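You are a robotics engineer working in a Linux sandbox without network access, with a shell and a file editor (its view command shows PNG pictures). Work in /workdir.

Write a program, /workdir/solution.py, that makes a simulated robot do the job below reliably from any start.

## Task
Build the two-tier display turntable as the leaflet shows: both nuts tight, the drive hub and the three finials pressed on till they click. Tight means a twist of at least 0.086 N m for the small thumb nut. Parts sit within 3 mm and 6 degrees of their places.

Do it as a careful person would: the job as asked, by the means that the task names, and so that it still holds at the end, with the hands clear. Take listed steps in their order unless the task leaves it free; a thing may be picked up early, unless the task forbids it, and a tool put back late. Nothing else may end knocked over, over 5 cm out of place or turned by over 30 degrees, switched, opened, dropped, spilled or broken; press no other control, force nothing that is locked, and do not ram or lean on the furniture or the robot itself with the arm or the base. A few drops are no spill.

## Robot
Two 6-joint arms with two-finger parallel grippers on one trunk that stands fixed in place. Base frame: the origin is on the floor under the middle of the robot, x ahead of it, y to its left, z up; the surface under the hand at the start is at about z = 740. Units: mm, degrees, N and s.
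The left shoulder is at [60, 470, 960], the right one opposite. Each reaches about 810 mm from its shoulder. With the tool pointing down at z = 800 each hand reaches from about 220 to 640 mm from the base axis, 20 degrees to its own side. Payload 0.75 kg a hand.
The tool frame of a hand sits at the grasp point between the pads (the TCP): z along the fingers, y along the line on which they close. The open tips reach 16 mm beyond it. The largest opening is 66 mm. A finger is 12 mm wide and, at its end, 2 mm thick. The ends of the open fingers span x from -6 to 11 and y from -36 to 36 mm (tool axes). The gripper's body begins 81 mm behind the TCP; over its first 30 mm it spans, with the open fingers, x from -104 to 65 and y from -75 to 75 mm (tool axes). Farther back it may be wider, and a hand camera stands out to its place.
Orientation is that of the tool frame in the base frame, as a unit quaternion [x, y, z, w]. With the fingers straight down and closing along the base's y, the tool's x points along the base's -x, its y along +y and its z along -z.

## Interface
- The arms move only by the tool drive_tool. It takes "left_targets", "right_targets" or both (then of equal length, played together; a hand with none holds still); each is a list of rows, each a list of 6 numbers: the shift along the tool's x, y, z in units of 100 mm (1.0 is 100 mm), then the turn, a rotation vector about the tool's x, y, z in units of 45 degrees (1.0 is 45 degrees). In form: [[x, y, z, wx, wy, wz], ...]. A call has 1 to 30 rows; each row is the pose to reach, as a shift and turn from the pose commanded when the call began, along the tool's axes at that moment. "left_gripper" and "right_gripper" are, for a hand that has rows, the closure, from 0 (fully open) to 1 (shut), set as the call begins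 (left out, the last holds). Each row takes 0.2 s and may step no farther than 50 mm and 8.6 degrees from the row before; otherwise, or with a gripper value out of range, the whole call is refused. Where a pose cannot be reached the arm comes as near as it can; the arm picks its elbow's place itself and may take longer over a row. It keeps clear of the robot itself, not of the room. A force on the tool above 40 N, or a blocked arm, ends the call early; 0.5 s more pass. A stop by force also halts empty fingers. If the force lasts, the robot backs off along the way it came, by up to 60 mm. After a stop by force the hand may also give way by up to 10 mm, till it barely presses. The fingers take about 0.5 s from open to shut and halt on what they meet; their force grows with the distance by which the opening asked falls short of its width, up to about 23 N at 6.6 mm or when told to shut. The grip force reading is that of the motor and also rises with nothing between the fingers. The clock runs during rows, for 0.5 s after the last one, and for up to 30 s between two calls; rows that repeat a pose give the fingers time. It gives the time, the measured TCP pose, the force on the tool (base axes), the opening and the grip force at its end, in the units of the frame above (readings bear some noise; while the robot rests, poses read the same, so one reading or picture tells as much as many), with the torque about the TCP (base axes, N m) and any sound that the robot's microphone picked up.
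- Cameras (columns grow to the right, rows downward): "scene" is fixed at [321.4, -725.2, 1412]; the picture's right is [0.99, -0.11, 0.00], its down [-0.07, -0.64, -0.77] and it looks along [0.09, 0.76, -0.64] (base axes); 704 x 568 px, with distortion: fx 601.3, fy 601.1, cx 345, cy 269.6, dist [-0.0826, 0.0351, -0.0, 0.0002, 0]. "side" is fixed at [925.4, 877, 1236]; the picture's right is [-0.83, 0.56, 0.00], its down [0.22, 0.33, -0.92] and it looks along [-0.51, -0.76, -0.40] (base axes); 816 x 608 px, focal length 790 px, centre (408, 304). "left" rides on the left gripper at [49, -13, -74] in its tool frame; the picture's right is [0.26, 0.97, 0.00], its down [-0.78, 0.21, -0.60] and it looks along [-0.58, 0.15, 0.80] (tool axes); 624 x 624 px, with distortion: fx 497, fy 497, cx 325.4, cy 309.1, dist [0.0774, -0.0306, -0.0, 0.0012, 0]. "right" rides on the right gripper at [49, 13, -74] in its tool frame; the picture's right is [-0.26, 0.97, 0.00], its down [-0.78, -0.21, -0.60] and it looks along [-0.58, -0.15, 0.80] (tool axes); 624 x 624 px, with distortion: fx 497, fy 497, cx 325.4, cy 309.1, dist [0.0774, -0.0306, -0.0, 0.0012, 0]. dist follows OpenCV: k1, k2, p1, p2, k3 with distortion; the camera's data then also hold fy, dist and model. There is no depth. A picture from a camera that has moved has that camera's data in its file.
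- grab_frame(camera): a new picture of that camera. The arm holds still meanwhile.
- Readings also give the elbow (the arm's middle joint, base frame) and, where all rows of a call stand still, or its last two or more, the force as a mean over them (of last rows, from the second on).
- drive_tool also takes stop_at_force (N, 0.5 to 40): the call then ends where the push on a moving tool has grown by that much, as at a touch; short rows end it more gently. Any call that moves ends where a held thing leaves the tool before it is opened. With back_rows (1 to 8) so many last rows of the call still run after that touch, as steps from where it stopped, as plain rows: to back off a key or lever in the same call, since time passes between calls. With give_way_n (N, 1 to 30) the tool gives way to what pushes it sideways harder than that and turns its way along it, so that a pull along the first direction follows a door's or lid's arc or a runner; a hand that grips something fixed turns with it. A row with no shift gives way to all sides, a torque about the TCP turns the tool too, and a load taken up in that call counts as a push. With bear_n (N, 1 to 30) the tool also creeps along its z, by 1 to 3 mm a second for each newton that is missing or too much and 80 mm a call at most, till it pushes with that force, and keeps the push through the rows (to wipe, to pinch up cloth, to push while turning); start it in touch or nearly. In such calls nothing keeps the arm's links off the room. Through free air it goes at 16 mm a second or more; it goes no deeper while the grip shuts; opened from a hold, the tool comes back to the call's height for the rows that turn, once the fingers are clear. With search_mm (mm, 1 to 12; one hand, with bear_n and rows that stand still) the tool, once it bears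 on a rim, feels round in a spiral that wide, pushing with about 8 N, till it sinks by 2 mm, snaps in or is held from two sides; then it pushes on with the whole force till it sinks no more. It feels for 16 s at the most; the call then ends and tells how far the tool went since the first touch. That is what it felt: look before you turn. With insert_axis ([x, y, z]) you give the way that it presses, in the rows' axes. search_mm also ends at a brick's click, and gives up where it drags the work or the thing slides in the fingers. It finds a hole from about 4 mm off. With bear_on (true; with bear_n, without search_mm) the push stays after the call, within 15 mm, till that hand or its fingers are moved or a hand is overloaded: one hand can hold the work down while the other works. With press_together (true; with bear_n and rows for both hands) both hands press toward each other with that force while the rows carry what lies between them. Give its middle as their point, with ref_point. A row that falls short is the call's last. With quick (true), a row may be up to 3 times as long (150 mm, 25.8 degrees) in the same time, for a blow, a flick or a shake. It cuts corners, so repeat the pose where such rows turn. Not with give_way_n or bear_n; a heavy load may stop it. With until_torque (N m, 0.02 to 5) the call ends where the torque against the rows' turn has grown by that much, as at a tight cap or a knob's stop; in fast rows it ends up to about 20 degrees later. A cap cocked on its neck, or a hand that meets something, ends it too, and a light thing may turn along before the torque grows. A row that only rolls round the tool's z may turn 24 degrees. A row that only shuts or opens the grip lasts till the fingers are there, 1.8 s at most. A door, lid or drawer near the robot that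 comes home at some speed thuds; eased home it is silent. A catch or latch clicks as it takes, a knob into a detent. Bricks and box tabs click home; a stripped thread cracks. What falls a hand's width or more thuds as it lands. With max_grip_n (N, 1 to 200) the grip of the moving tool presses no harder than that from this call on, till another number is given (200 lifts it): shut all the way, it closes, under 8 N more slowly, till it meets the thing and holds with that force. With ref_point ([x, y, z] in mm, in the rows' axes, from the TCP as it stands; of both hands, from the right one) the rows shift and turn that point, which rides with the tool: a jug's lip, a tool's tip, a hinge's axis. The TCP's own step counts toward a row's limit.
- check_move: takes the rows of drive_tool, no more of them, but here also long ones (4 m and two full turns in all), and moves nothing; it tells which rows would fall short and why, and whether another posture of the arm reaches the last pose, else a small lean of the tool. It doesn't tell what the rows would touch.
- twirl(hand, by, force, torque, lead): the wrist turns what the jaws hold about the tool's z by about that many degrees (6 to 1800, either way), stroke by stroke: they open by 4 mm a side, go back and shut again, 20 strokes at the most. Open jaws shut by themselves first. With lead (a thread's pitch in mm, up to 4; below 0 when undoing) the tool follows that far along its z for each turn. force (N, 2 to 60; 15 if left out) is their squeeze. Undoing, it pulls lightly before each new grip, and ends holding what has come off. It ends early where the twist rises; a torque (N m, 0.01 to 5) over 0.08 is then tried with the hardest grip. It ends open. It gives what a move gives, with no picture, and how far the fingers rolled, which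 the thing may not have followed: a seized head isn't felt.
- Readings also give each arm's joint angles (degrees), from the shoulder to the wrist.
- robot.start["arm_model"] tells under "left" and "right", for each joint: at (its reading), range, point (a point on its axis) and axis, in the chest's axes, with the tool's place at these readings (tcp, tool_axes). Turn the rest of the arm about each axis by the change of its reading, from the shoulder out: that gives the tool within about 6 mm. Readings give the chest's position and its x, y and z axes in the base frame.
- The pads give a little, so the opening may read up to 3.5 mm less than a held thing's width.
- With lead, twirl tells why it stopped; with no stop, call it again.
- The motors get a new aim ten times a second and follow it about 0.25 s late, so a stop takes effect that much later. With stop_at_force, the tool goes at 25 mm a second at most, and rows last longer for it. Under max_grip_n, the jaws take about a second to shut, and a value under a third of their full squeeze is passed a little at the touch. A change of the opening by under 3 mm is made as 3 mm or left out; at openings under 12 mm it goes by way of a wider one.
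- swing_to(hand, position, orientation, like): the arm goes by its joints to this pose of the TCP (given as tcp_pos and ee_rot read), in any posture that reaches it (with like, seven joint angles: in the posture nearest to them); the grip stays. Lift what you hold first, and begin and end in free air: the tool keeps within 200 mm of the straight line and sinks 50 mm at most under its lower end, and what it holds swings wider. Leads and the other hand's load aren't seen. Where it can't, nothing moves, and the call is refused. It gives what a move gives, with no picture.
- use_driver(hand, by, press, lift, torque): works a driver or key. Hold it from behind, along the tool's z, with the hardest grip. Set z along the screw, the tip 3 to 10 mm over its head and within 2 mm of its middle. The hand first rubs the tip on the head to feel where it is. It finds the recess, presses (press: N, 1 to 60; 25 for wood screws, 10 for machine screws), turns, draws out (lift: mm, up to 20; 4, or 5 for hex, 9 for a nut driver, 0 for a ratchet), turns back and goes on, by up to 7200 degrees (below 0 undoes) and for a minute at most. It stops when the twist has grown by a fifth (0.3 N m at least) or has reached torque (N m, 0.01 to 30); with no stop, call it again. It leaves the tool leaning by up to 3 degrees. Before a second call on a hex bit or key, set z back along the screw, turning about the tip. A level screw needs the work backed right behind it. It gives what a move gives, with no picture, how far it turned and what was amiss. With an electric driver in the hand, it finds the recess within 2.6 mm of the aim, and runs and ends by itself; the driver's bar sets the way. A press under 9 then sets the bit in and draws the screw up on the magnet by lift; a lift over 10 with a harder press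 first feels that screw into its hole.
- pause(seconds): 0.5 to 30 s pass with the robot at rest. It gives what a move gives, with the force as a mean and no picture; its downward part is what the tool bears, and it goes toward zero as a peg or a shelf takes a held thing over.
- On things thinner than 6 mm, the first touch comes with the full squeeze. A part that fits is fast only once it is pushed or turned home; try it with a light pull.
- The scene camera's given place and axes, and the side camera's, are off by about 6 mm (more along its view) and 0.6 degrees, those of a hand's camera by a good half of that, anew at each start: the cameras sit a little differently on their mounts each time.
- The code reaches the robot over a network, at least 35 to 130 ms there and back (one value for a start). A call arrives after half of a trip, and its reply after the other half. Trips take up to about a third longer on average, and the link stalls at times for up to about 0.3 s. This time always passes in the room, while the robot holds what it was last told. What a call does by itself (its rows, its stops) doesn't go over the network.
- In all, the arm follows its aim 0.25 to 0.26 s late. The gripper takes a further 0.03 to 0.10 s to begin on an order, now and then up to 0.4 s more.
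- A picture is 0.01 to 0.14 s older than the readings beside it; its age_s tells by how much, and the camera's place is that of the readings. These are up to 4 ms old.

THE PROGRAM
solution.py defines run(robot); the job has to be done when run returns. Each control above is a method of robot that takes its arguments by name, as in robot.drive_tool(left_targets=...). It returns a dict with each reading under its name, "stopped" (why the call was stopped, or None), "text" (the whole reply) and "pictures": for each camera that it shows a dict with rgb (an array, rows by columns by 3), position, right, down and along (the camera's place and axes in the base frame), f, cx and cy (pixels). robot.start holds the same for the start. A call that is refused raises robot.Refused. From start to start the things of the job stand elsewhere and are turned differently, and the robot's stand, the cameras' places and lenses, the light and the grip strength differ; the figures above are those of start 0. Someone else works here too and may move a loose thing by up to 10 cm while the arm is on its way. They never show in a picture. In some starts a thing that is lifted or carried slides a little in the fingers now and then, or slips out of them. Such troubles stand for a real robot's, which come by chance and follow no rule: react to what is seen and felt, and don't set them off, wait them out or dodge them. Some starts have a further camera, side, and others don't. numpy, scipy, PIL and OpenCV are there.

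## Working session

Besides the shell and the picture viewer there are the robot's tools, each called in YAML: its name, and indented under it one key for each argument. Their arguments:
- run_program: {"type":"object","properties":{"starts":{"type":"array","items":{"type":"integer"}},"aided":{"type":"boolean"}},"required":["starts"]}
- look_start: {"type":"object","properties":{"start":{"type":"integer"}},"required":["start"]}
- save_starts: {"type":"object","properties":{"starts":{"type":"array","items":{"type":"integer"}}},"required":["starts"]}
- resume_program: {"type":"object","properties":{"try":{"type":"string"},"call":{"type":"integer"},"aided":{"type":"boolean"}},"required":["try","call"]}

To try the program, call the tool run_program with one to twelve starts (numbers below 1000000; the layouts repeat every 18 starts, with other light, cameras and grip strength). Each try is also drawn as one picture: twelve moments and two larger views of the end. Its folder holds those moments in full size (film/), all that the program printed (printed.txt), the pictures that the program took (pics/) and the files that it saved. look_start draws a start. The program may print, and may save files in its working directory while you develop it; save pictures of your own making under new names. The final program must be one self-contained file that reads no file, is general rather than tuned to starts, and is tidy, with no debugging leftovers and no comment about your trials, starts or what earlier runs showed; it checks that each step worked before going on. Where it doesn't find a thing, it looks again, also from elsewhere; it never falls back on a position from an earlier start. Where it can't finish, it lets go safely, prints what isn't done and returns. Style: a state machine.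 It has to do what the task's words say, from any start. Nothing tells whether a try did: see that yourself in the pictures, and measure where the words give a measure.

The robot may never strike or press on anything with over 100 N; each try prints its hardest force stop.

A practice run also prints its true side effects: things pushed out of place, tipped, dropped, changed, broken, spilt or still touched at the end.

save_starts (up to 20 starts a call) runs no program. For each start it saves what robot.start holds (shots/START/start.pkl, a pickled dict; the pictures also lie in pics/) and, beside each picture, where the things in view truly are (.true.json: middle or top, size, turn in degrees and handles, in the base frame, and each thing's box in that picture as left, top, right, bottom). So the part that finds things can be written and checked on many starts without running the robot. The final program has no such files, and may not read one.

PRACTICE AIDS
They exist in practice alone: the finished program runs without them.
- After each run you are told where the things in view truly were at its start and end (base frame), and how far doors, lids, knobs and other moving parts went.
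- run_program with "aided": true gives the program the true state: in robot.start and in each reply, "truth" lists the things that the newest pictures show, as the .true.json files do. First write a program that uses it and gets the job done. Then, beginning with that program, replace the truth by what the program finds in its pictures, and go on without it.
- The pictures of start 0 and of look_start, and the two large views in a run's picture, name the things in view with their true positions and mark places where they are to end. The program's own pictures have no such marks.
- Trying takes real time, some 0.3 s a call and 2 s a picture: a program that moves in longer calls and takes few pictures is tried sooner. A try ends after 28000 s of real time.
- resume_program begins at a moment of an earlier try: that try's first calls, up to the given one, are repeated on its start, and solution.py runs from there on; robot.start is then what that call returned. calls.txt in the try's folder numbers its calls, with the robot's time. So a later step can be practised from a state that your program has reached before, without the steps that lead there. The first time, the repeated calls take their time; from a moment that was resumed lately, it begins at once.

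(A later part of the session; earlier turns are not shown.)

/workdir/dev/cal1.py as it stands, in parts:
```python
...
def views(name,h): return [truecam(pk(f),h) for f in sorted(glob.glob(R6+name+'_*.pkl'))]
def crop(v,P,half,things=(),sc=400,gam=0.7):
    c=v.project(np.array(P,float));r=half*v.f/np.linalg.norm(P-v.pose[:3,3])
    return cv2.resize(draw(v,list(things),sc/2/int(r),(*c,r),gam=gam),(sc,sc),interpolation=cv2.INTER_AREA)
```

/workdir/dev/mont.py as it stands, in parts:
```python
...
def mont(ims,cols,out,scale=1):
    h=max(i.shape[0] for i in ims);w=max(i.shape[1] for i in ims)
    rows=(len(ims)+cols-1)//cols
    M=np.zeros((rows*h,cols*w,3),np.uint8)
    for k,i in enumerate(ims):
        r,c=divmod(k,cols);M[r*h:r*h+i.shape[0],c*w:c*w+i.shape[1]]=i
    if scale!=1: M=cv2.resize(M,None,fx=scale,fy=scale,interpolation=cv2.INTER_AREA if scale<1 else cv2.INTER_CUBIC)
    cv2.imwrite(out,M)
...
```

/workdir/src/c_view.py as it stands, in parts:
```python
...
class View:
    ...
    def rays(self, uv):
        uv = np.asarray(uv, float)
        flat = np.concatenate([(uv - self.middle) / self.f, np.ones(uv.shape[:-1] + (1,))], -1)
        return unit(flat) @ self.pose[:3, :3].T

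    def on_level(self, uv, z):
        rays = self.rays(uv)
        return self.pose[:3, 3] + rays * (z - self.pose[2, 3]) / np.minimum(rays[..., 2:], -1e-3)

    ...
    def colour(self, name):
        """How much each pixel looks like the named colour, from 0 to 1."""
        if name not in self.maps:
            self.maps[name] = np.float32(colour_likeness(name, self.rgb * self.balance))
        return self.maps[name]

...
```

```bash
cd /workdir; cat dev/d.py dev/base.py dev/parts.py dev/cal1.py
```

```text
import sys;sys.path.insert(0,'/workdir/src');sys.path.insert(0,'/workdir/dev')
import pickle,glob,time,json
from c_view import *
from mont import mont
np.set_printoptions(suppress=True,linewidth=200,precision=2)
def pk(f): return pickle.load(open(f,'rb'))
def draw(v,things,sc=1,crop=None,gam=0.8,text=None):
    im=(255*(np.clip(v.rgb,0,255)/255)**gam).astype(np.uint8)[:,:,::-1].copy()
    x0,y0=0,0
    if crop is not None:
        cx,cy,r=[int(a) for a in crop];x0,y0=cx-r,cy-r
        im=cv2.copyMakeBorder(im,1000,1000,1000,1000,0)[1000+y0:1000+y0+2*r,1000+x0:1000+x0+2*r]
    im=cv2.resize(im,None,fx=sc,fy=sc,interpolation=cv2.INTER_CUBIC)
    for k,(s,p) in enumerate(things):
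        e=v.edges(s,p,[t for i,t in enumerate(things) if i!=k and t[0] is not s and False])
        uv=(v.project(apply(p,e.points))-[x0,y0]+0.5)*sc-0.5
        for u in uv: cv2.circle(im,(int(u[0]*16),int(u[1]*16)),12,[(0,0,255),(0,255,0),(255,0,255),(255,255,0)][k%4],-1,cv2.LINE_AA,4)
    if text: cv2.putText(im,text,(3,14),0,0.5,(0,255,255),1)
    return im
def top(v,c,z,half,res):
    n=int(2*half*res);g=(np.arange(n)+0.5)/res-half
    X=np.stack(np.broadcast_arrays(c[0]-g[:,None],c[1]-g[None,:],z),-1)
    im=sample(v.rgb,v.project(X));im=(255*(np.clip(im,0,255)/255)**0.8).astype(np.uint8)[:,:,::-1].copy()
    for k in range(-int(half//10)*10,int(half)+1,10):
        u=int((half-k)*res);cv2.line(im,(u,0),(u,8 if k%50 else 16),(0,0,255));cv2.line(im,(0,u),(8 if k%50 else 16,u),(0,0,255))
    return im
def mount(h):
    s=1 if h=='left' else -1
    M=np.eye(4);a=unit([-0.577,0.1525*s,0.8025]);r=unit([0.1525*s,0.577,0]);M[:3]=np.c_[r,np.cross(a,r),a,[48.7,-13*s,-73.3]];return M
def fingers(w):
    s=Shape()
    for side in(-1,1):
        V=np.array([[7.75,0,16.5],[-2,-0.14,16.1],[7.56,1.56,17.06],[-22.04,5.58,-39.5],[13.98,15.62,-14.5],[-2,1.5,16.3],[-22,22,-40],[21,5,-40],[19,26,-40]])*[1,side,1]+[0,side*w/2,0]
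        for a,b in((0,1),(1,3),(2,4)): s.line(V[a],V[b])
        s.solid(V,'black')
        s.solid(np.array([[x,y,z] for x,z in((20,-36),(27.5,-43),(29,-52),(20,-66),(-22,-66),(-24,-40)) for y in(4,28)])*[1,side,1]+[0,side*w/2,0],'black')
    return s.close()
def calmount(js,h):
    M=mount(h);P=np.eye(4)
    for j in js:
        v=View(j,M);s=fingers(j['read'][h+'_grip_width'] if 'read' in j else 66)
        P=v.fit(s,P,[4,4,4,.4,.4,.4],spreads=(30,20,12,6,3,1.5,1.2),prior=np.eye(4)).pose
    return inv(P)@M
def bundle(make,th,free,obs,spreads=(3,2,1.2,1.2),sigma=None,verbose=True):
    """obs: list of [view,pose]; refines th (dict) and poses"""
    for sp in spreads:
        S=make(th);Sd=[]
        for k in free:
            t=dict(th);t[k]+=1e-3;s=make(t);s.edges=np.concatenate(s.lines)[S.kept,:6];Sd.append(s)
        H=np.eye(len(free))*1.0;g=np.zeros(len(free));keep=[];rs=[]
        for o in obs:
            v,pose=o[0],o[1];others=o[2] if len(o)>2 else ()
            F=v.fit(S,pose,[30]*3+[10]*3 if sigma is None else sigma,spreads=(sp,sp),others=others);o[1]=pose=F.pose
            e=v.edges(S,pose,others)
            if len(e.points)<10: continue
            t,n,q=v.match(e,pose,sp);eye=apply(inv(pose),v.pose[:3,3])
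            f=lambda P,T=pose:((v.project(apply(T,P))-t)*n).sum(1)
            r=f(e.points);w=q/(1+(r/(0.5*sp))**2)**2
            A=np.array([(f(s.outline(eye)[0][e.index])-r)/1e-3 for s in Sd]).T
            B=np.array([(f(e.points,pose@to_pose(d*1e-3))-r)/1e-3 for d in np.eye(6)]).T
            Hb=(B.T*w)@B+np.diag(1/np.square(np.array([30]*3+[10]*3 if sigma is None else sigma,float)));Hab=(A.T*w)@B
            H+=(A.T*w)@A-Hab@np.linalg.solve(Hb,Hab.T);g+=A.T@(w*r)-Hab@np.linalg.solve(Hb,B.T@(w*r));rs.append(F.score)
        d=-np.linalg.solve(H,g)
        for k,x in zip(free,d): th[k]+=x
        if verbose: print(sp,'score',np.round([np.min(rs),np.median(rs)],2),'step',np.round(np.abs(d).max(),2))
    sd=np.sqrt(np.diag(np.linalg.inv(H)))
    print(' '.join(f'{k}={th[k]:.2f}({s:.2f})' for k,s in zip(free,sd)))
    return th
from d import *
TH=dict(h=95,cr=12,t=11,Rs=68,a=12.4,b=9.4,w=4,ch=1.2,sh=8,cy=-14,ri=25.3,ro=31,rh=7.4,op=37,sx=28.8,sy=-14,sr=3.4,s1=18.4,tr=2,s2=27.8,s3=29.6,tr2=1.1,hy=95)
def make(t):
    t=type('T',(),t);s=Shape(2.5)
    pts=[]
    for k,(sx,sy) in enumerate(((1,1),(-1,1),(-1,-1),(1,-1))):
        at=shift(sx*(t.h-t.cr),sy*(t.hy-t.cr),0)
        s.circle(t.cr,0,at,90*k,90*k+90)
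        a=np.radians(90*k+np.arange(4)*30);pts+=list(at[:2,3]+t.cr*np.c_[np.cos(a),np.sin(a)])
    for i in range(0,16,4):
        s.line(np.r_[pts[i-1],0],np.r_[pts[i],0])
    s.prism(np.array(pts),-t.t,0,edges=False)
    for k in range(4):
        at=rz(45+90*k)@shift(t.Rs,0,0)
        for i in range(4):
            a,b=(t.a,t.b) if i%2==0 else (t.b,t.a)
            f=at@rz(90*i)
            sec=[(0,0),(0,t.sh-t.ch),(t.ch,t.sh),(t.w,t.sh),(t.w,0)]
            s.solid(apply(f,[(a+x,sg*(b+x),z) for x,z in sec for sg in(-1,1)]),'grey')
            for x,z in sec[:2]+sec[3:]: s.line(apply(f,(a+x,-b-x,z)),apply(f,(a+x,b+x,z)))
            s.line(apply(f,(a+t.w,b+t.w,0)),apply(f,(a+t.w,b+t.w,t.sh)))
    at=shift(0,t.cy,0);A=np.linspace(-90+t.op,270-t.op,13)
    for r in(t.ri,t.ro):
        for z in(0,t.rh): s.circle(r,z,at,A[0],A[-1])
    P=lambda r,a:(r*np.cos(np.radians(a)),r*np.sin(np.radians(a)))
    for a,b in zip(A,A[1:]): s.prism([P(t.ri+.55,a),P(t.ro,a),P(t.ro,b),P(t.ri+.55,b)],0,t.rh,'grey',at,False)
    for a in A[[0,-1]]:
        for z in(0,t.rh): s.line(apply(at,np.r_[P(t.ri,a),z]),apply(at,np.r_[P(t.ro,a),z]))
    for sg in(-1,1):
        at=shift(sg*t.sx,t.sy,0)
        s.lathe([(t.sr,0),(t.sr,t.s1)],None,at,[1]);s.lathe([(t.tr,t.s1),(t.tr,t.s2),(t.tr2,t.s3)],None,at,[2])
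    return s.close()
if __name__=='__main__':
    D='runs/007_start1/';M={h:calmount([pk(D+f'fing_{h}_0.pkl')],h) for h in('left','right')}
    S=make(TH);obs=[];J=[]
    for f in sorted(glob.glob(D+'base_*.pkl')):
        j=pk(f);h=j['h'];v=View(j);v.blockers=[(fingers(j['read'][h+'_grip_width']),v.pose@inv(M[h]))]
        best=None
        for yaw in(0,-4,4):
          for dz in (0,-12,12,-24):
            if best is not None and best.score>0.6: continue
            p,sc=v.slide(S,shift(485,92,760+dz)@rz(yaw),60)
            F=v.fit(S,p,[20,20,20,6,6,6],(10,8,6,4,3,2,1.5))
            if best is None or F.score>best.score: best=F
        obs.append([v,best.pose,(),best.score]);J.append(j)
    print(np.round([o[3] for o in obs],2))
    th=bundle(make,dict(TH),[k for k in TH if k not in('h','t')],[o for o in obs if o[3]>0.5],(3,2,2,1.2,1.2,1.2))
    S=make(th);F=[o[0].fit(S,o[1],[10]*6,(3,2,1.2,1.2)) for o in obs]
    pickle.dump((th,[(j['h'],j['read'],j['cmd'],o[0].given,inv(f.pose)@o[0].pose,f.score,f.information) for j,o,f in zip(J,obs,F)],M),open('dev/base1.pkl','wb'))
    print(np.round([f.score for f in F],2))
    mont([draw(obs[k][0],[(S,obs[k][1])],1.3) for k in(36,60)],2,'dev/v/a.png')
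from cal1 import *
def N(t): return type('T',(),t)
def fork(s,x0,x1,w,z0,zs,g,ch,top,col):
    for sx in(-1,1):
        a,b=sorted((sx*x0,sx*x1))
        s.box(a,b,-w,w,z0,zs,col)
        for sy in(-1,1):
            s.prism([(sy*g,zs),(sy*w,zs),(sy*w,top),(sy*(g+ch),top),(sy*g,top-ch)],a,b,col,rz(90)@rx(90))
def bracket(t):
    t=N(t);s=Shape(1.5);s.box(-t.a,t.a,-t.b,t.b,0,t.h0,'blue');fork(s,t.xi,t.a,t.b,t.h0,t.zs,t.g,t.ch,t.top,'blue');return s.close()
def roller(t,s=None):
    t=N(t);s=s or Shape(1.5);at=shift(z=t.zc)@ry(90)
    s.lathe([(t.r-t.c,-t.w),(t.r,-t.w+t.c),(t.r,t.w-t.c),(t.r-t.c,t.w)],'orange',at,[0,3])
    for z in(-t.w,t.w): s.circle(t.rh,z,at)
    s.lathe([(t.ra,-t.l),(t.ra,t.l)],None,at);fork(s,t.xi,t.a,t.b,0,t.zs,t.g,t.ch,t.top,None);return s.close()
def nut(t):
    t=N(t);s=Shape(1.0);s.lathe([(t.r,0),(t.r,t.h)],'brass');s.circle(t.rb,t.h);return s.close()
def finial(t):
    t=N(t);s=Shape(1.0);s.lathe([(t.r,0),(t.r,t.h0)]+[(t.r2*np.cos(a)+0.01,t.h1+t.d*np.sin(a)) for a in np.radians([0,15,30,45,60,75,89])],'brass',rims=[0,1]);return s.close()
def hub(t):
    t=N(t);s=Shape(1.2);s.lathe([(t.r,0),(t.r,t.h)],'red');s.lathe([(t.r1,t.h),(t.r2,t.h2)],'red')
    for k in range(3): s.prism([(-t.w,t.h),(t.w,t.h),(t.w2,t.h3),(-t.w2,t.h3)],3,t.l,'red',rz(120*k+90)@rx(90))
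    return s.close()
def motor(t):
    t=N(t);s=Shape(2);s.lathe([(t.r,0),(t.r,t.h)],'green',rims=[0,1]);s.lathe([(t.rp,t.h),(t.rp,t.h+0.2)],None,rims=[1])
    for sg in(0,180):
        at=rz(sg);s.circle(t.rh,t.he,at@shift(t.xe))
        P=[(t.x0,-t.w0),(t.x1,-t.w1),(t.x2,-t.w2),(t.x2,t.w2),(t.x1,t.w1),(t.x0,t.w0)]
        s.prism(P,t.he-0.8,t.he,None,at,False)
        for i in range(6): s.line(apply(at,np.r_[P[i-1],t.he]),apply(at,np.r_[P[i],t.he]))
    at=shift(0,t.ys);s.lathe([(t.rc,t.h),(t.rc,t.hc)],None,at);s.lathe([(t.rs,t.hc),(t.rs,t.hs-t.cs),(t.rs-t.cs,t.hs)],None,at,[1])
    s.box(-t.b1,t.b1,-t.y1,-21.5,t.z1,t.t1);s.box(-t.b2,t.b2,-t.y2,-t.y1,t.z2,t.t2)
    for sg in(-1,1): s.box(sg*t.p0,sg*t.p1,-t.y3,-t.y2,t.zp-0.8,t.zp)
    return s.close()
def pillar(t):
    t=N(t);s=Shape(1.5);s.lathe([(t.rh,0),(t.rh,t.hh)]);s.lathe([(t.r,t.hh),(t.r,t.h)]);s.lathe([(t.rp,t.h),(t.rp,t.h2),(t.rt,t.top)],rims=[0,2]);return s.close()
def tier(t):
    t=N(t);s=Shape(2.5);s.lathe([(t.r,0),(t.r,t.h)]);s.lathe([(t.rk,t.h),(t.rk,t.top)])
    for k in range(3): s.circle(t.rh,t.h,rz(120*k)@shift(t.R))
    return s.close()
def platter(t):
    t=N(t);s=Shape(2.5);s.lathe([(t.r,0),(t.r,t.h)],'black');s.lathe([(t.rk,t.h),(t.rk,t.top)],'black',rims=[1])
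    for k in range(3):
        at=rz(120*k)@shift(t.R);s.lathe([(t.rs,t.h),(t.rs,t.hs)],None,at,[1]);s.circle(t.ri,t.hs-1.2,at)
    return s.close()
PARTS=dict(
 brk=(bracket,'left',[296,425,749,0,0,-82],dict(a=12,b=9,h0=14,xi=6.5,zs=26,g=2.9,ch=2,top=35)),
 roll=(roller,'right',[365,-239,749,0,0,90],dict(zc=13,r=12,c=0.8,w=5,rh=9,ra=2.5,l=12,xi=6.5,a=12,b=9,zs=10.5,g=2.9,ch=2,top=19)),
 nut=(nut,'right',[436,-326,749,0,0,0],dict(r=7.5,h=12,rb=2.3)),
 fin=(finial,'right',[420,-245,749,0,0,0],dict(r=8,h0=9,r2=8,h1=12,d=8)),
 hub=(hub,'left',[322,155,749,0,0,0],dict(r=15,h=10,r1=5,r2=4,h2=14,w=3.5,w2=0.6,h3=14,l=14)),
 motor=(motor,'left',[318,14,749,0,0,-91],dict(r=25,h=19,rp=20.3,rh=2.3,he=19.8,xe=28.8,x0=21,w0=8,x1=31.5,w1=3.8,x2=33,w2=1.5,ys=14,rc=4.2,hc=23,rs=3,hs=36,cs=0.6,b1=13.5,y1=29,z1=4,t1=19,b2=12,y2=40,z2=4,t2=18,p0=3.5,p1=8,y3=47,zp=11)),
 pil=(pillar,'right',[505,-160,749,0,0,0],dict(rh=12,hh=10,r=8,h=62,rp=4,h2=73,rt=2.5,top=78)),
 tier=(tier,'right',[595,-220,761,0,0,0],dict(r=66,h=5,rk=14,top=21,rh=4.5,R=50)),
 plat=(platter,'left',[517,432,759,0,0,0],dict(r=90,h=6,rk=15,top=26,R=50,rs=8,hs=17,ri=5)))
def bundle2(make,th,free,V,pose,freep,spreads=(4,3,2,2,1.5,1.2,1.2),sig=(.4,.4,.4,.15,.15,.15)):
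    devs=[np.eye(4) for v in V];K=np.diag(1/np.square(np.array(sig)));th0=dict(th)
    for sp in spreads:
        S=make(th);Sd=[]
        for k in free:
            t=dict(th);t[k]+=1e-3;s=make(t);s.edges=np.concatenate(s.lines)[S.kept,:6] if sum(map(len,s.lines))==len(S.kept) and len(s.cones)==len(S.cones) else None;Sd.append(s)
        n=len(free);H=np.diag(np.r_[[.3]*n,np.where(freep,1e-3,1e6)]);g=np.r_[[.3*(th[k]-th0[k]) for k in free],np.zeros(6)];rs=[];keep=[]
        for i,v in enumerate(V):
            P=pose@devs[i];e=v.edges(S,P)
            if len(e.points)<10: keep.append(None);continue
            t,nn,q=v.match(e,P,sp);eye=apply(inv(P),v.pose[:3,3])
            f=lambda X,T=P:((v.project(apply(T,X))-t)*nn).sum(1)
            r=f(e.points);w=q/(1+(r/(0.5*sp))**2)**2
            A=np.array([(f(s.outline(eye)[0][e.index])-r)/1e-3 if s.edges is not None else 0*r for s in Sd]).reshape(n,-1).T
            B=np.array([(f(e.points,P@to_pose(d*1e-3))-r)/1e-3 for d in np.eye(6)]).T;A=np.c_[A,B]
            Hb=(B.T*w)@B+K;Hab=(A.T*w)@B;gb=B.T@(w*r)+K@to_twist(devs[i])
            H+=(A.T*w)@A-Hab@np.linalg.solve(Hb,Hab.T);g+=A.T@(w*r)-Hab@np.linalg.solve(Hb,gb);rs.append(np.mean(q*np.exp(-.5*(r/.9)**2)));keep.append((Hb,Hab,gb))
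        d=-np.linalg.solve(H,g)
        for k,x in zip(free,d): th[k]+=x
        pose=pose@to_pose(d[n:])
        for i,kp in enumerate(keep):
            if kp: devs[i]=devs[i]@to_pose(-np.linalg.solve(kp[0],kp[2]+kp[1].T@d))
    sd=np.sqrt(np.diag(np.linalg.inv(H)))
    print('score',np.round(rs,2),'pose',to_twist(pose),'dev',np.std([to_twist(x) for x in devs],0))
    print(' '.join(f'{k}={th[k]:.2f}({s:.2f})' for k,s in zip(free,sd)))
    return pose,devs
if __name__=='__main__':
    ims=[]
    for name in sys.argv[1:]:
        mk,h,p,th=PARTS[name];V=views(name,h);S=mk(th);print(name);best=None
        for yaw in (range(0,120,8) if name in('hub','tier','plat') else [0]):
            P=shift(*p[:3])@rz(p[5]+yaw);v=V[0];P,sc=v.slide(S,P,70 if name in('hub','fin','motor') else 16);c=v.project(apply(P,S.centre));P=shift(*(v.on_level(c,p[2]+S.centre[2])-apply(P,S.centre)))@P
            F=v.fit(S,P,[3,3,.5,3,3,5] if name=='plat' else [3,3,.5,.1,.1,5],(8,6,4,2,1.5))
            if best is None or F.score>best.score: best=F
        pose,devs=bundle2(mk,th,list(th),V,best.pose,[1,1,1,name=='plat',name=='plat',name not in('nut','fin','pil')],(8,6,4,4,3,2,2,1.5,1.2,1.2))
        S=mk(th)
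        for k in (0,len(V)//2,min(5,len(V)-1)): ims.append(crop(V[k],apply(pose,S.centre),S.radius*1.05,[(S,pose@devs[k])],533))
    mont(ims,3,'/workdir/dev/v/a.png')
from d import *
from e_chain import *
from scipy.optimize import least_squares
CH={h:Chain(h) for h in('left','right')}
def truecam(j,h,cal=None):
    cal=cal or pk('/workdir/dev/cal1.pkl');v=View(j);q=CH[h].inverse(v.given@inv(mount(h)));T=CH[h].forward(q+cal[h][0]);v.pose=T@cal[h][1];v.blockers=[(fingers(66),T)];return v
if __name__=='__main__':
    import kin
    for h in CH:
        q=np.array([20,30,70,10,60,40.]);T=CH[h].forward(q);p,R=kin.fk(h,q);print(np.abs(T[:3,3]-p).max(),np.abs(T[:3,:3]-R).max(),CH[h].inverse(T),CH[h].load(q))
    th,O,M=pk('dev/base1.pkl')
    def model(x):
        B=shift(485,92,760)@to_pose(np.r_[x[0:3],0,0,x[3]]);out=[]
        for h,read,cmd,given,cam,sc,info in O:
            y=x[4+(h=='right')*12:]
            q=CH[h].inverse(given@inv(mount(h)))
            e=to_twist(cam@inv(CH[h].forward(q+y[:6])@M[h]@to_pose(y[6:12]))@B);out.append(np.linalg.cholesky(np.linalg.inv(np.linalg.inv(info)+np.diag([.1,.1,.1,.02,.02,.02])**2)).T@e)
        return np.array(out)
    s=least_squares(lambda x:np.r_[model(x).ravel(),x*0.02],np.zeros(28));x=s.x;print(model(x).std(0));print(x[:4]);print(x[4:].reshape(4,6));print(np.sqrt(np.diag(np.linalg.inv(s.jac.T@s.jac))))
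    cal={h:(x[4+12*i:10+12*i],M[h]@to_pose(x[10+12*i:16+12*i])) for i,h in enumerate(CH)};pickle.dump(cal,open('dev/cal1.pkl','wb'))
    for h in CH: print(h,to_twist(cal[h][1]@inv(M[h])),to_twist(cal[h][1]@inv(mount(h))))
R6='/workdir/runs/006_start1/'
def views(name,h): return [truecam(pk(f),h) for f in sorted(glob.glob(R6+name+'_*.pkl'))]
def crop(v,P,half,things=(),sc=400,gam=0.7):
    c=v.project(np.array(P,float));r=half*v.f/np.linalg.norm(P-v.pose[:3,3])
    return cv2.resize(draw(v,list(things),sc/2/int(r),(*c,r),gam=gam),(sc,sc),interpolation=cv2.INTER_AREA)
```

View /workdir/start0/pics/000_scene.png

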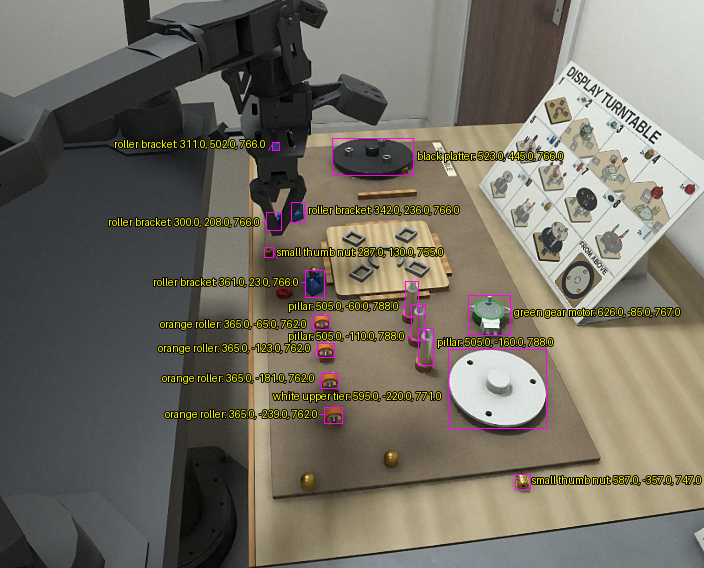

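```bash
cd /workdir; export OMP_NUM_THREADS=1 OPENBLAS_NUM_THREADS=1; ls runs runs/006_start1 shots shots/1 shots/1/pics pics | head -150; cat dev/mont.py dev/kin.py solution.py; cat shots/1/pics/*scene*.true.json | head -c 3000
```

```text
pics:

runs:
003_start3
004_start0
005_start0
006_start1
007_start1
008_start1
009_start1
010_start1

runs/006_start1:
brk_0.pkl
brk_1.pkl
brk_2.pkl
brk_3.pkl
brk_4.pkl
brk_5.pkl
brk_6.pkl
brk_7.pkl
calls.txt
film
film.png
fin_0.pkl
fin_1.pkl
fin_2.pkl
fin_3.pkl
fin_4.pkl
hub_0.pkl
hub_1.pkl
hub_2.pkl
hub_3.pkl
hub_4.pkl
hub_5.pkl
hub_6.pkl
hub_7.pkl
log.pkl
motor_0.pkl
motor_1.pkl
motor_2.pkl
motor_3.pkl
motor_4.pkl
motor_5.pkl
motor_6.pkl
motor_7.pkl
nut_0.pkl
nut_1.pkl
nut_2.pkl
nut_3.pkl
nut_4.pkl
nut_5.pkl
nut_6.pkl
nut_7.pkl
pics
pil_0.pkl
pil_1.pkl
pil_2.pkl
pil_3.pkl
plat_0.pkl
plat_1.pkl
plat_2.pkl
plat_3.pkl
plat_4.pkl
plat_5.pkl
printed.txt
roll_0.pkl
roll_1.pkl
roll_2.pkl
roll_3.pkl
roll_4.pkl
roll_5.pkl
roll_6.pkl
roll_7.pkl
solution.py
tier_0.pkl
tier_1.pkl
tier_2.pkl
tier_3.pkl

shots:
0
1
10
1000
11
12
13
14
15
16
17
18
19
2
20
21
3
36
39
4
5
54321
6
7
8
9

shots/1:
pics
start.pkl

shots/1/pics:
000_left.json
000_left.png
000_left.true.json
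000_right.json
000_right.png
000_right.true.json
000_scene.json
000_scene.png
000_scene.true.json
000_side.json
000_side.png
000_side.true.json
import sys,cv2,numpy as np
def mont(ims,cols,out,scale=1):
    h=max(i.shape[0] for i in ims);w=max(i.shape[1] for i in ims)
    rows=(len(ims)+cols-1)//cols
    M=np.zeros((rows*h,cols*w,3),np.uint8)
    for k,i in enumerate(ims):
        r,c=divmod(k,cols);M[r*h:r*h+i.shape[0],c*w:c*w+i.shape[1]]=i
    if scale!=1: M=cv2.resize(M,None,fx=scale,fy=scale,interpolation=cv2.INTER_AREA if scale<1 else cv2.INTER_CUBIC)
    cv2.imwrite(out,M)
if __name__=='__main__':
    out=sys.argv[1];cols=int(sys.argv[2]);sc=float(sys.argv[3])
    ims=[]
    for f in sys.argv[4:]:
        i=cv2.imread(f);cv2.putText(i,f[-28:],(3,14),0,0.5,(0,255,255),1);ims.append(i)
    mont(ims,cols,out,sc)
import numpy as np, pickle
from scipy.spatial.transform import Rotation as Rot
R0=np.diag([-1.,1,-1])
def Rz(a):
    c,s=np.cos(np.radians(a)),np.sin(np.radians(a));return np.array([[c,-s,0],[s,c,0],[0,0,1]])
def Ry(a):
    c,s=np.cos(np.radians(a)),np.sin(np.radians(a));return np.array([[c,0,s],[0,1,0],[-s,0,c]])
def Rx(a):
    c,s=np.cos(np.radians(a)),np.sin(np.radians(a));return np.array([[1,0,0],[0,c,-s],[0,s,c]])
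L1,L2,L3,OFF=305.94,300.,199.7,11.31
SH={'left':np.array([60,470,960.]),'right':np.array([60,-470,960.])}
SG={'left':-1,'right':1}
def fk(h,q):
    s=SG[h]
    A=Rz(s*q[0]);E=SH[h]+A@Ry(q[1]+OFF)@[0,0,L1]
    F=A@Ry(q[1]+q[2]-90);W=E+F@[L2,0,0]
    G=F@Rx(s*q[3])@Ry(q[4])@Rx(s*q[5])
    R=G@Ry(-90)@R0
    return W+R[:,2]*L3,R
def ik(h,p,R):
    s=SG[h];v=p-L3*R[:,2]-SH[h]
    ph=np.degrees(np.arctan2(v[1],v[0]));r=np.hypot(v[0],v[1]);d=np.hypot(r,v[2])
    if d>L1+L2: return None
    b=np.degrees(np.arctan2(r,v[2]))
    a1=b-np.degrees(np.arccos((L1*L1+d*d-L2*L2)/(2*L1*d)));a2=b+np.degrees(np.arccos((L2*L2+d*d-L1*L1)/(2*L2*d)))
    F=Rz(ph)@Ry(a2-90);G=F.T@R@R0@Ry(90)
    q5=np.degrees(np.arccos(G[0,0]));q4=np.degrees(np.arctan2(G[1,0],-G[2,0]));q6=np.degrees(np.arctan2(G[0,1],G[0,2]))
    return np.array([s*ph,a1-OFF,a2-a1+OFF,s*q4,q5,s*q6])
def dist(h,p,R): return np.linalg.norm(p-L3*R[:,2]-SH[h])
def radial(h,p,tilt,yaw=0):
    v=np.array(p)-SH[h];return Rz(np.degrees(np.arctan2(v[1],v[0])))@Ry(-tilt)@Rz(yaw)@R0
def joints(o,h): return np.delete(np.array(o[h+'_joint angles']),2)
class Arm:
    def __init__(s,robot,h):
        s.r=robot;s.h=h;s.p=np.array(robot.start[h+'_tcp_pos'],float);s.R=Rot.from_quat(robot.start[h+'_ee_rot']).as_matrix();s.log=[]
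    def move(s,p,R,g=None,step=30,hold=1,**kw):
        p=np.array(p,float)
        assert dist(s.h,p,R)<603,(p,dist(s.h,p,R))
        d=s.R.T@(p-s.p);w=Rot.from_matrix(s.R.T@R).as_rotvec(degrees=True)
        n=int(max(1,np.ceil(np.linalg.norm(d)/step),np.ceil(np.linalg.norm(w)/8)))
        rows=[list(d*(i+1)/n/100)+list(w*(i+1)/n/45) for i in range(n)]
        rows+=[rows[-1]]*hold
        a={s.h+'_targets':rows[:30]}
        if g is not None:a[s.h+'_gripper']=g
        o=s.r.drive_tool(**a,**kw)
        s.p=p;s.R=R
        s.rep(o,'move')
        return o
    def rep(s,o,tag):
        Rm=Rot.from_quat(o[s.h+'_ee_rot']).as_matrix()
        np.set_printoptions(suppress=True,linewidth=200)
        print(tag,s.h[0],np.round(s.p),'d',round(dist(s.h,s.p,s.R)),'err',np.round(np.array(o[s.h+'_tcp_pos'])-s.p,1),np.round(Rot.from_matrix(Rm@s.R.T).as_rotvec(degrees=True),1),'dq',np.round(ik(s.h,np.array(o[s.h+'_tcp_pos']),Rm)-ik(s.h,s.p,s.R),2),'F',o[s.h+'_contact_force'],o['stopped'],o['t'])
        s.log.append((tag,s.p.copy(),s.R.copy(),{k:v for k,v in o.items() if k not in('pictures','text')}))
    def pause(s,t):
        o=s.r.pause(seconds=t);s.rep(o,'paus');return o
if __name__=='__main__':
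    for n in (0,1,8):
        st=pickle.load(open(f'shots/{n}/start.pkl','rb'))
        for h in SH:
            q=np.delete(st['arm_model'][h]['at'],2);p,R=fk(h,q)
            print(p-[0,0,960]-st['arm_model'][h]['tcp'],np.abs(R.T-st['arm_model'][h]['tool_axes']).max(),ik(h,p,R)-q, p-st[h+'_tcp_pos'])
    print(ik('left',np.array([516.9,198.5,1004.1]),Rot.from_quat([-0.001,0.977,-0.002,0.213]).as_matrix()))
CAMP={'left':np.array([49,-13,-74.]),'right':np.array([49,13,-74.])}
def view(h,T,d,tilt,yaw,up=0):
    R=radial(h,T,tilt,yaw)
    a=-CAMP[h]/np.linalg.norm(CAMP[h]);a=a+np.array([0.78,0,0.6])*up;a/=np.linalg.norm(a)
    return np.array(T)-R@(a*d+CAMP[h]),R
def snap(robot,A,name):
    o=robot.grab_frame(camera=A.h);p=o['pictures'][A.h];p['read']=A.log[-1][3];p['cmd']=(A.p,A.R);p['h']=A.h
    pickle.dump(p,open(name+'.pkl','wb'));return p
import sys; sys.path.insert(0,'/workdir/dev')
from kin import *
def run(robot):
    log=[]
    def rec(o,tag,q):
        log.append((tag,np.array(q),{k:v for k,v in o.items() if k not in('pictures',)}))
    P=np.array([470,110,860.]);R=radial('left',P,0)
    o=robot.swing_to(hand='left',position=list(P),orientation=list(Rot.from_matrix(R).as_quat()))
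    q0=ik('left',P,R);rec(o,'swing',q0);p=P;q=q0.copy()
    def go(qn,n=1,tag='go',hold=0,wig=0,**kw):
        nonlocal p,R,q
        rows=[]
        for i in range(n+hold):
            k=n+hold-1-i
            pn,Rn=fk('left',q+(qn-q)*min(1,(i+1)/n)+np.array([0,0,0,0,0,wig*(k%2)]));rows.append(list(R.T@(pn-p)/100)+list(Rot.from_matrix(R.T@Rn).as_rotvec(degrees=True)/45))
        o=robot.drive_tool(left_targets=rows,**kw);p,R,q=pn,Rn,qn;rec(o,tag,q)
    D=np.array([1,3.5,-2,1,-1.5,1.])
    for i in range(6): go(q0-D,2,'A');go(q0,2,'B',6,0.8)
    for i in range(6): go(q0-D,2,'A');go(q0,10,'Bs',2,0.8)
    for i in range(6): go(q0-D,2,'A');go(q0,3,'Bw',3,2.5)
    for i in range(16): go(q0+[0.03*i,0,0,0,0,0],1,'waist')
    for i in range(16,32): go(q0+[0.03*i,0,0,0,0,0],1,'waistw',1,0.8)
    for i in range(16): go(q0+[0.03*31,0.05*i,0,0,0,0],1,'sh')
    pickle.dump(log,open('log.pkl','wb'))
{"time_s": 0.0, "things": [{"name": "green gear motor", "centre": [310.0, 14.0, 767.0], "size": [72.0, 66.0, 36.0], "yaw": 179.0, "tilt": 0, "foot_top_z": [749.0, 785.0], "box": [299, 238, 332, 264]}, {"name": "roller bracket", "centre": [357.0, 77.0, 766.0], "size": [24.0, 18.0, 35.0], "yaw": 162.0, "tilt": 0, "foot_top_z": [749.0, 784.0], "box": [347, 231, 361, 254]}, {"name": "orange roller", "centre": [365.0, -65.0, 762.0], "size": [24.0, 24.0, 24.0], "yaw": 6.0, "tilt": 90, "foot_top_z": [750.0, 774.0], "box": [299, 274, 311, 287]}, {"name": "roller bracket", "centre": [295.0, 329.0, 766.0], "size": [24.0, 18.0, 35.0], "yaw": -164.0, "tilt": 0, "foot_top_z": [749.0, 784.0], "box": [399, 173, 413, 192]}, {"name": "orange roller", "centre": [365.0, -123.0, 762.0], "size": [24.0, 24.0, 24.0], "yaw": 6.0, "tilt": 90, "foot_top_z": [750.0, 774.0], "box": [275, 290, 288, 304]}, {"name": "roller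 bracket", "centre": [296.0, 425.0, 766.0], "size": [24.0, 18.0, 35.0], "yaw": -82.0, "tilt": 0, "foot_top_z": [749.0, 784.0], "box": [424, 158, 437, 177]}, {"name": "orange roller", "centre": [365.0, -181.0, 762.0], "size": [24.0, 24.0, 24.0], "yaw": 6.0, "tilt": 90, "foot_top_z": [750.0, 774.0], "box": [250, 307, 263, 322]}, {"name": "roller bracket", "centre": [344.0, 252.0, 766.0], "size": [24.0, 18.0, 35.0], "yaw": -143.0, "tilt": 0, "foot_top_z": [749.0, 784.0], "box": [396, 195, 409, 213]}, {"name": "orange roller", "centre": [365.0, -239.0, 762.0], "size": [24.0, 24.0, 24.0], "yaw": 6.0, "tilt": 90, "foot_top_z": [750.0, 774.0], "box": [223, 325, 236, 340]}, {"name": "black platter", "centre": [517.0, 432.0, 767.0], "size": [180.0, 179.0, 32.0], "yaw": -13.0, "tilt": 5, "foot_top_z": [741.0, 792.0], "box": [472, 183, 555, 225]}, {"name": "pillar", "centre": [505.0, -60.0, 788.0], "size": [16.0, 16.0, 78.0], "yaw": -90.0, "tilt": 0, "foot_top_z": [749.0, 827.0], "box": [361, 286, 372, 319]}, {"name": "pillar", "centre": [505.0, -110.0, 788.0], "size": [16.0, 16.0, 78.0], "yaw": -90.0, "tilt": 0, "foot_top_z": [749.0, 827.0], "box": [341, 302, 350, 336]}, {"name": "pillar", "centre": [505.0, -160.0, 788.0], "size": [16.0, 16.0, 78.0], "yaw": -90.0, "tilt": 0, "foot_top_z": [749.0, 827.0], "box": [318, 319, 329, 353]}, {"name": "white upper tier", "centre": [595.0, -220.0, 771.0], "size": [132.0, 132.0, 21.0], "yaw": -90.0, "tilt": 0, "foot_top_z": [761.0, 782.0], "box": [294, 367, 386, 446]}, {"name": "small thumb nut", "centre": [436.0, -326.0, 755.0], "size": [15.0, 15.0, 12.0], "yaw": -45.0, "tilt": 0, "foot_top_z": [749.0, 761.0], "box": [208, 384, 220, 398]}, {"name": "small thumb nut", "centre": [543.0, -317.0, 755.0], "size": [15.0, 15.0, 12.0], "yaw": -23.0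, "tilt": 0, "foot_top_z": [749.0, 761.0], "box": [260, 422, 272, 436]}]}
```

```bash
cd /workdir; export OMP_NUM_THREADS=1 OPENBLAS_NUM_THREADS=1; python - <<'E'
import sys;sys.path.insert(0,'dev')
from cal1 import *
ims=[]
for v in views('fin','right')[:4]: ims.append(crop(v,np.array([427,-232,759.]),22,sc=400))
for v in views('plat','left')[:4]: ims.append(crop(v,np.array([517,432,767.]),100,sc=400,gam=.5))
for v in views('hub','left')[:4]: ims.append(crop(v,np.array([331,148,755.]),22,sc=400))
mont(ims,4,'dev/v/a.png')
E
ls runs/004_start0/pics runs/005_start0/pics | head -60; cat runs/005_start0/solution.py | head -40
```

```text
runs/004_start0/pics:
000_left.json
000_left.png
000_right.json
000_right.png
000_scene.json
000_scene.png
000_side.json
000_side.png
002_left.json
002_left.png
004_left.json
004_left.png
007_left.json
007_left.png
009_left.json
009_left.png
011_left.json
011_left.png
015_left.json
015_left.png
017_left.json
017_left.png
019_left.json
019_left.png
021_left.json
021_left.png
022_scene.json
022_scene.png
023_side.json
023_side.png

runs/005_start0/pics:
000_left.json
000_left.png
000_right.json
000_right.png
000_scene.json
000_scene.png
000_side.json
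000_side.png
006_left.json
006_left.png
011_left.json
011_left.png
016_left.json
016_left.png
069_left.json
069_left.png
072_left.json
072_left.png
074_left.json
074_left.png
077_left.json
077_left.png
079_left.json
079_left.png
082_left.json
082_left.png
084_left.json
import sys; sys.path.insert(0,'/workdir/dev')
from kin import *
def run(robot):
    L=Arm(robot,'left');Rr=Arm(robot,'right')
    G=lambda c='left':robot.grab_frame(camera=c)
    P=np.array([470,110,900.])
    R=radial('left',P,10)
    L.move(P,R);L.pause(0.5);L.pause(1);L.pause(3);G()
    for d in ([0,0,-40],[0,0,-80]):
        L.move(P+d,R);L.pause(0.5);L.pause(2);G()
    P=P+[0,0,-80]
    print('small z')
    for z in (2,4,6,8,10,12,14,12,10,8,6,4,2,0,-2,-4):
        L.move(P+[0,0,z],R,hold=2)
    print('small radial')
    u=Rz(-41)@[1,0,0];v=Rz(49)@[1,0,0]
    for z in (2,4,6,8,10,8,6,4,2,0,-2,-4,-6,0):
        L.move(P+u*z,R,hold=2)
    print('small lateral')
    for z in (2,4,6,8,6,4,2,0,-2,-4,0):
        L.move(P+v*z,R,hold=2)
    print('views')
    for yaw in (0,45,90,135,90,45,0,-45,-90):
        R=radial('left',P,10,yaw)
        L.move([485,100,850],R,hold=3);G()
    pickle.dump(L.log,open('log.pkl','wb'))
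```

View /workdir/dev/v/a.png

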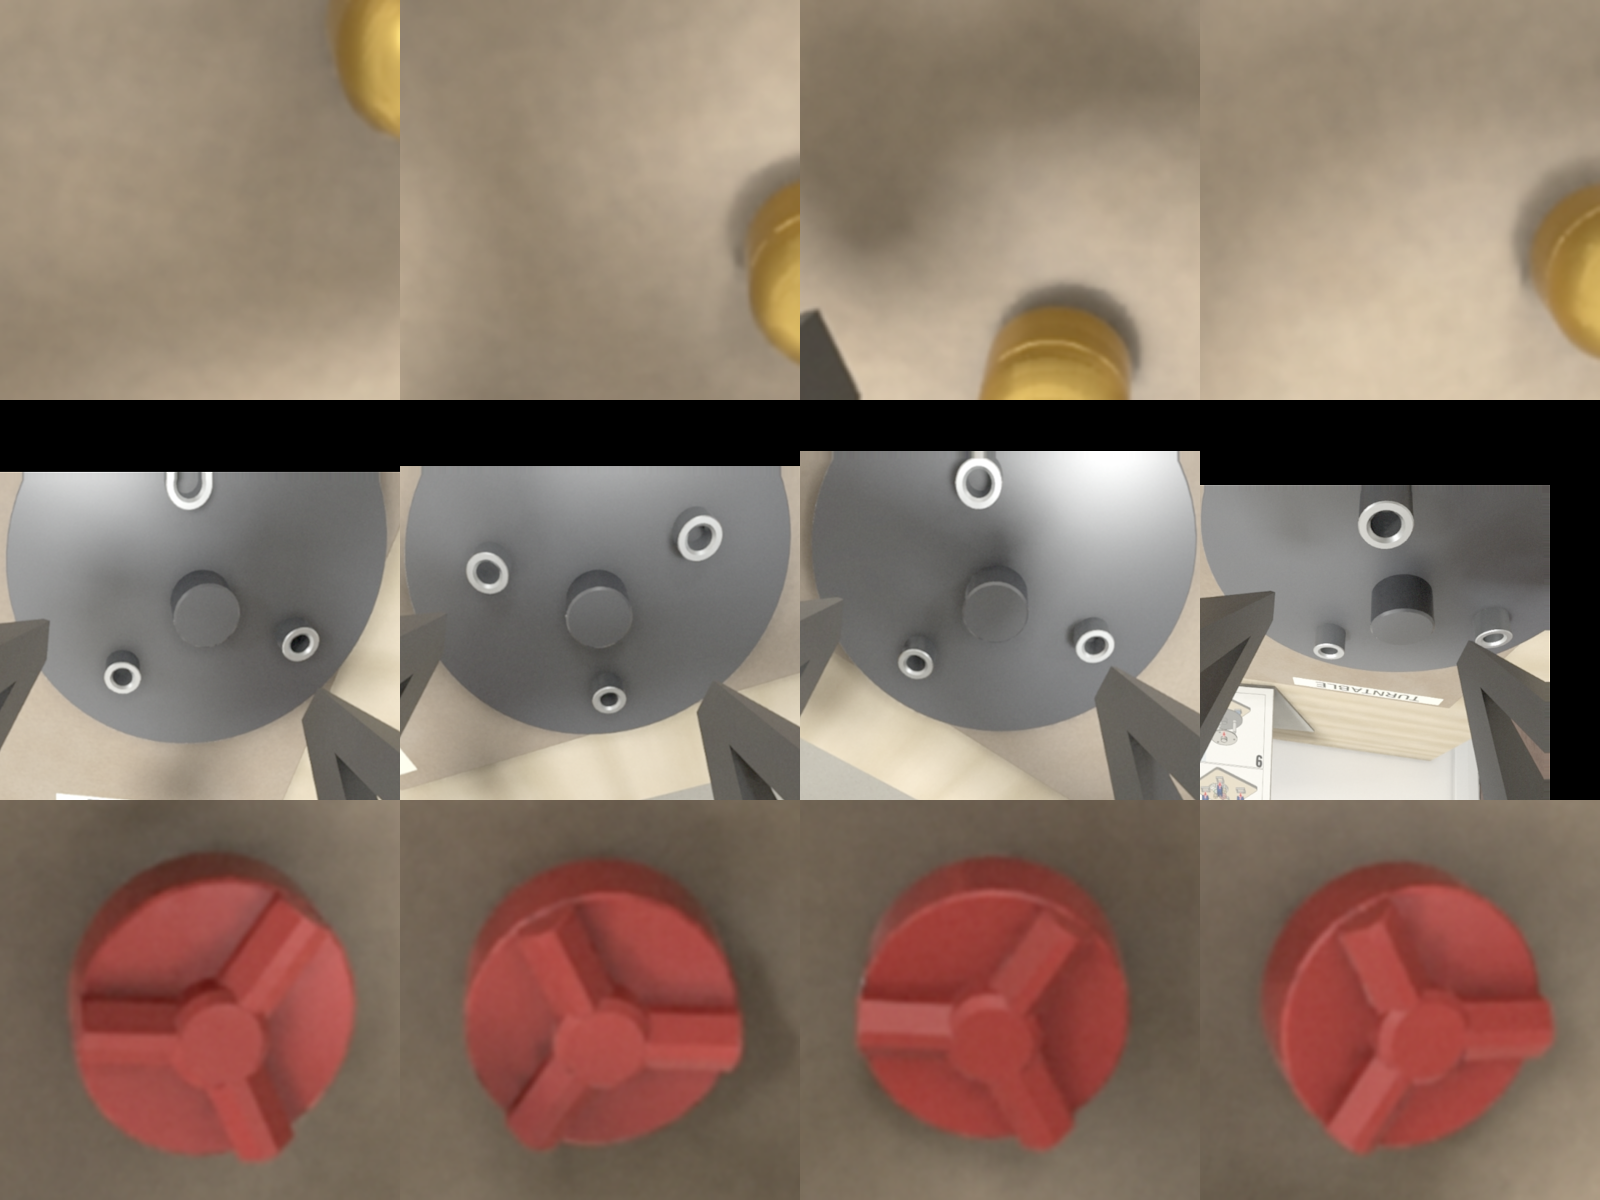

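```bash
cd /workdir; export OMP_NUM_THREADS=1 OPENBLAS_NUM_THREADS=1; python - <<'E'
import sys;sys.path.insert(0,'dev')
from cal1 import *
ims=[];A=np.zeros((3,3));b=np.zeros(3)
for v in views('fin','right'):
    m=v.colour('brass')>0.5;n,lab,st,c=cv2.connectedComponentsWithStats(np.uint8(m));k=1+st[1:,4].argmax();r=v.rays(c[k]);P=np.eye(3)-np.outer(r,r);A+=P;b+=P@v.pose[:3,3];print(v.on_level(c[k],759))
X=np.linalg.solve(A,b);print(X)
for v in views('fin','right'): ims.append(crop(v,X,18,sc=320))
for v in views('nut','right')[:5]: ims.append(crop(v,np.array([438,-325,755.]),18,sc=320))
for v in views('pil','right')[:2]: ims.append(crop(v,np.array([507,-159,790.]),50,sc=320))
for v in views('tier','right')[:3]: ims.append(crop(v,np.array([597,-219,770.]),75,sc=320))
mont(ims,5,'dev/v/a.png')
E
```

```text
[ 404.32 -217.29  759.  ]
[ 438.82 -274.56  759.  ]
[ 438.38 -274.06  759.  ]
[ 439.2  -274.58  759.  ]
[ 404.68 -216.73  759.  ]
[ 420.83 -257.64  817.85]
```

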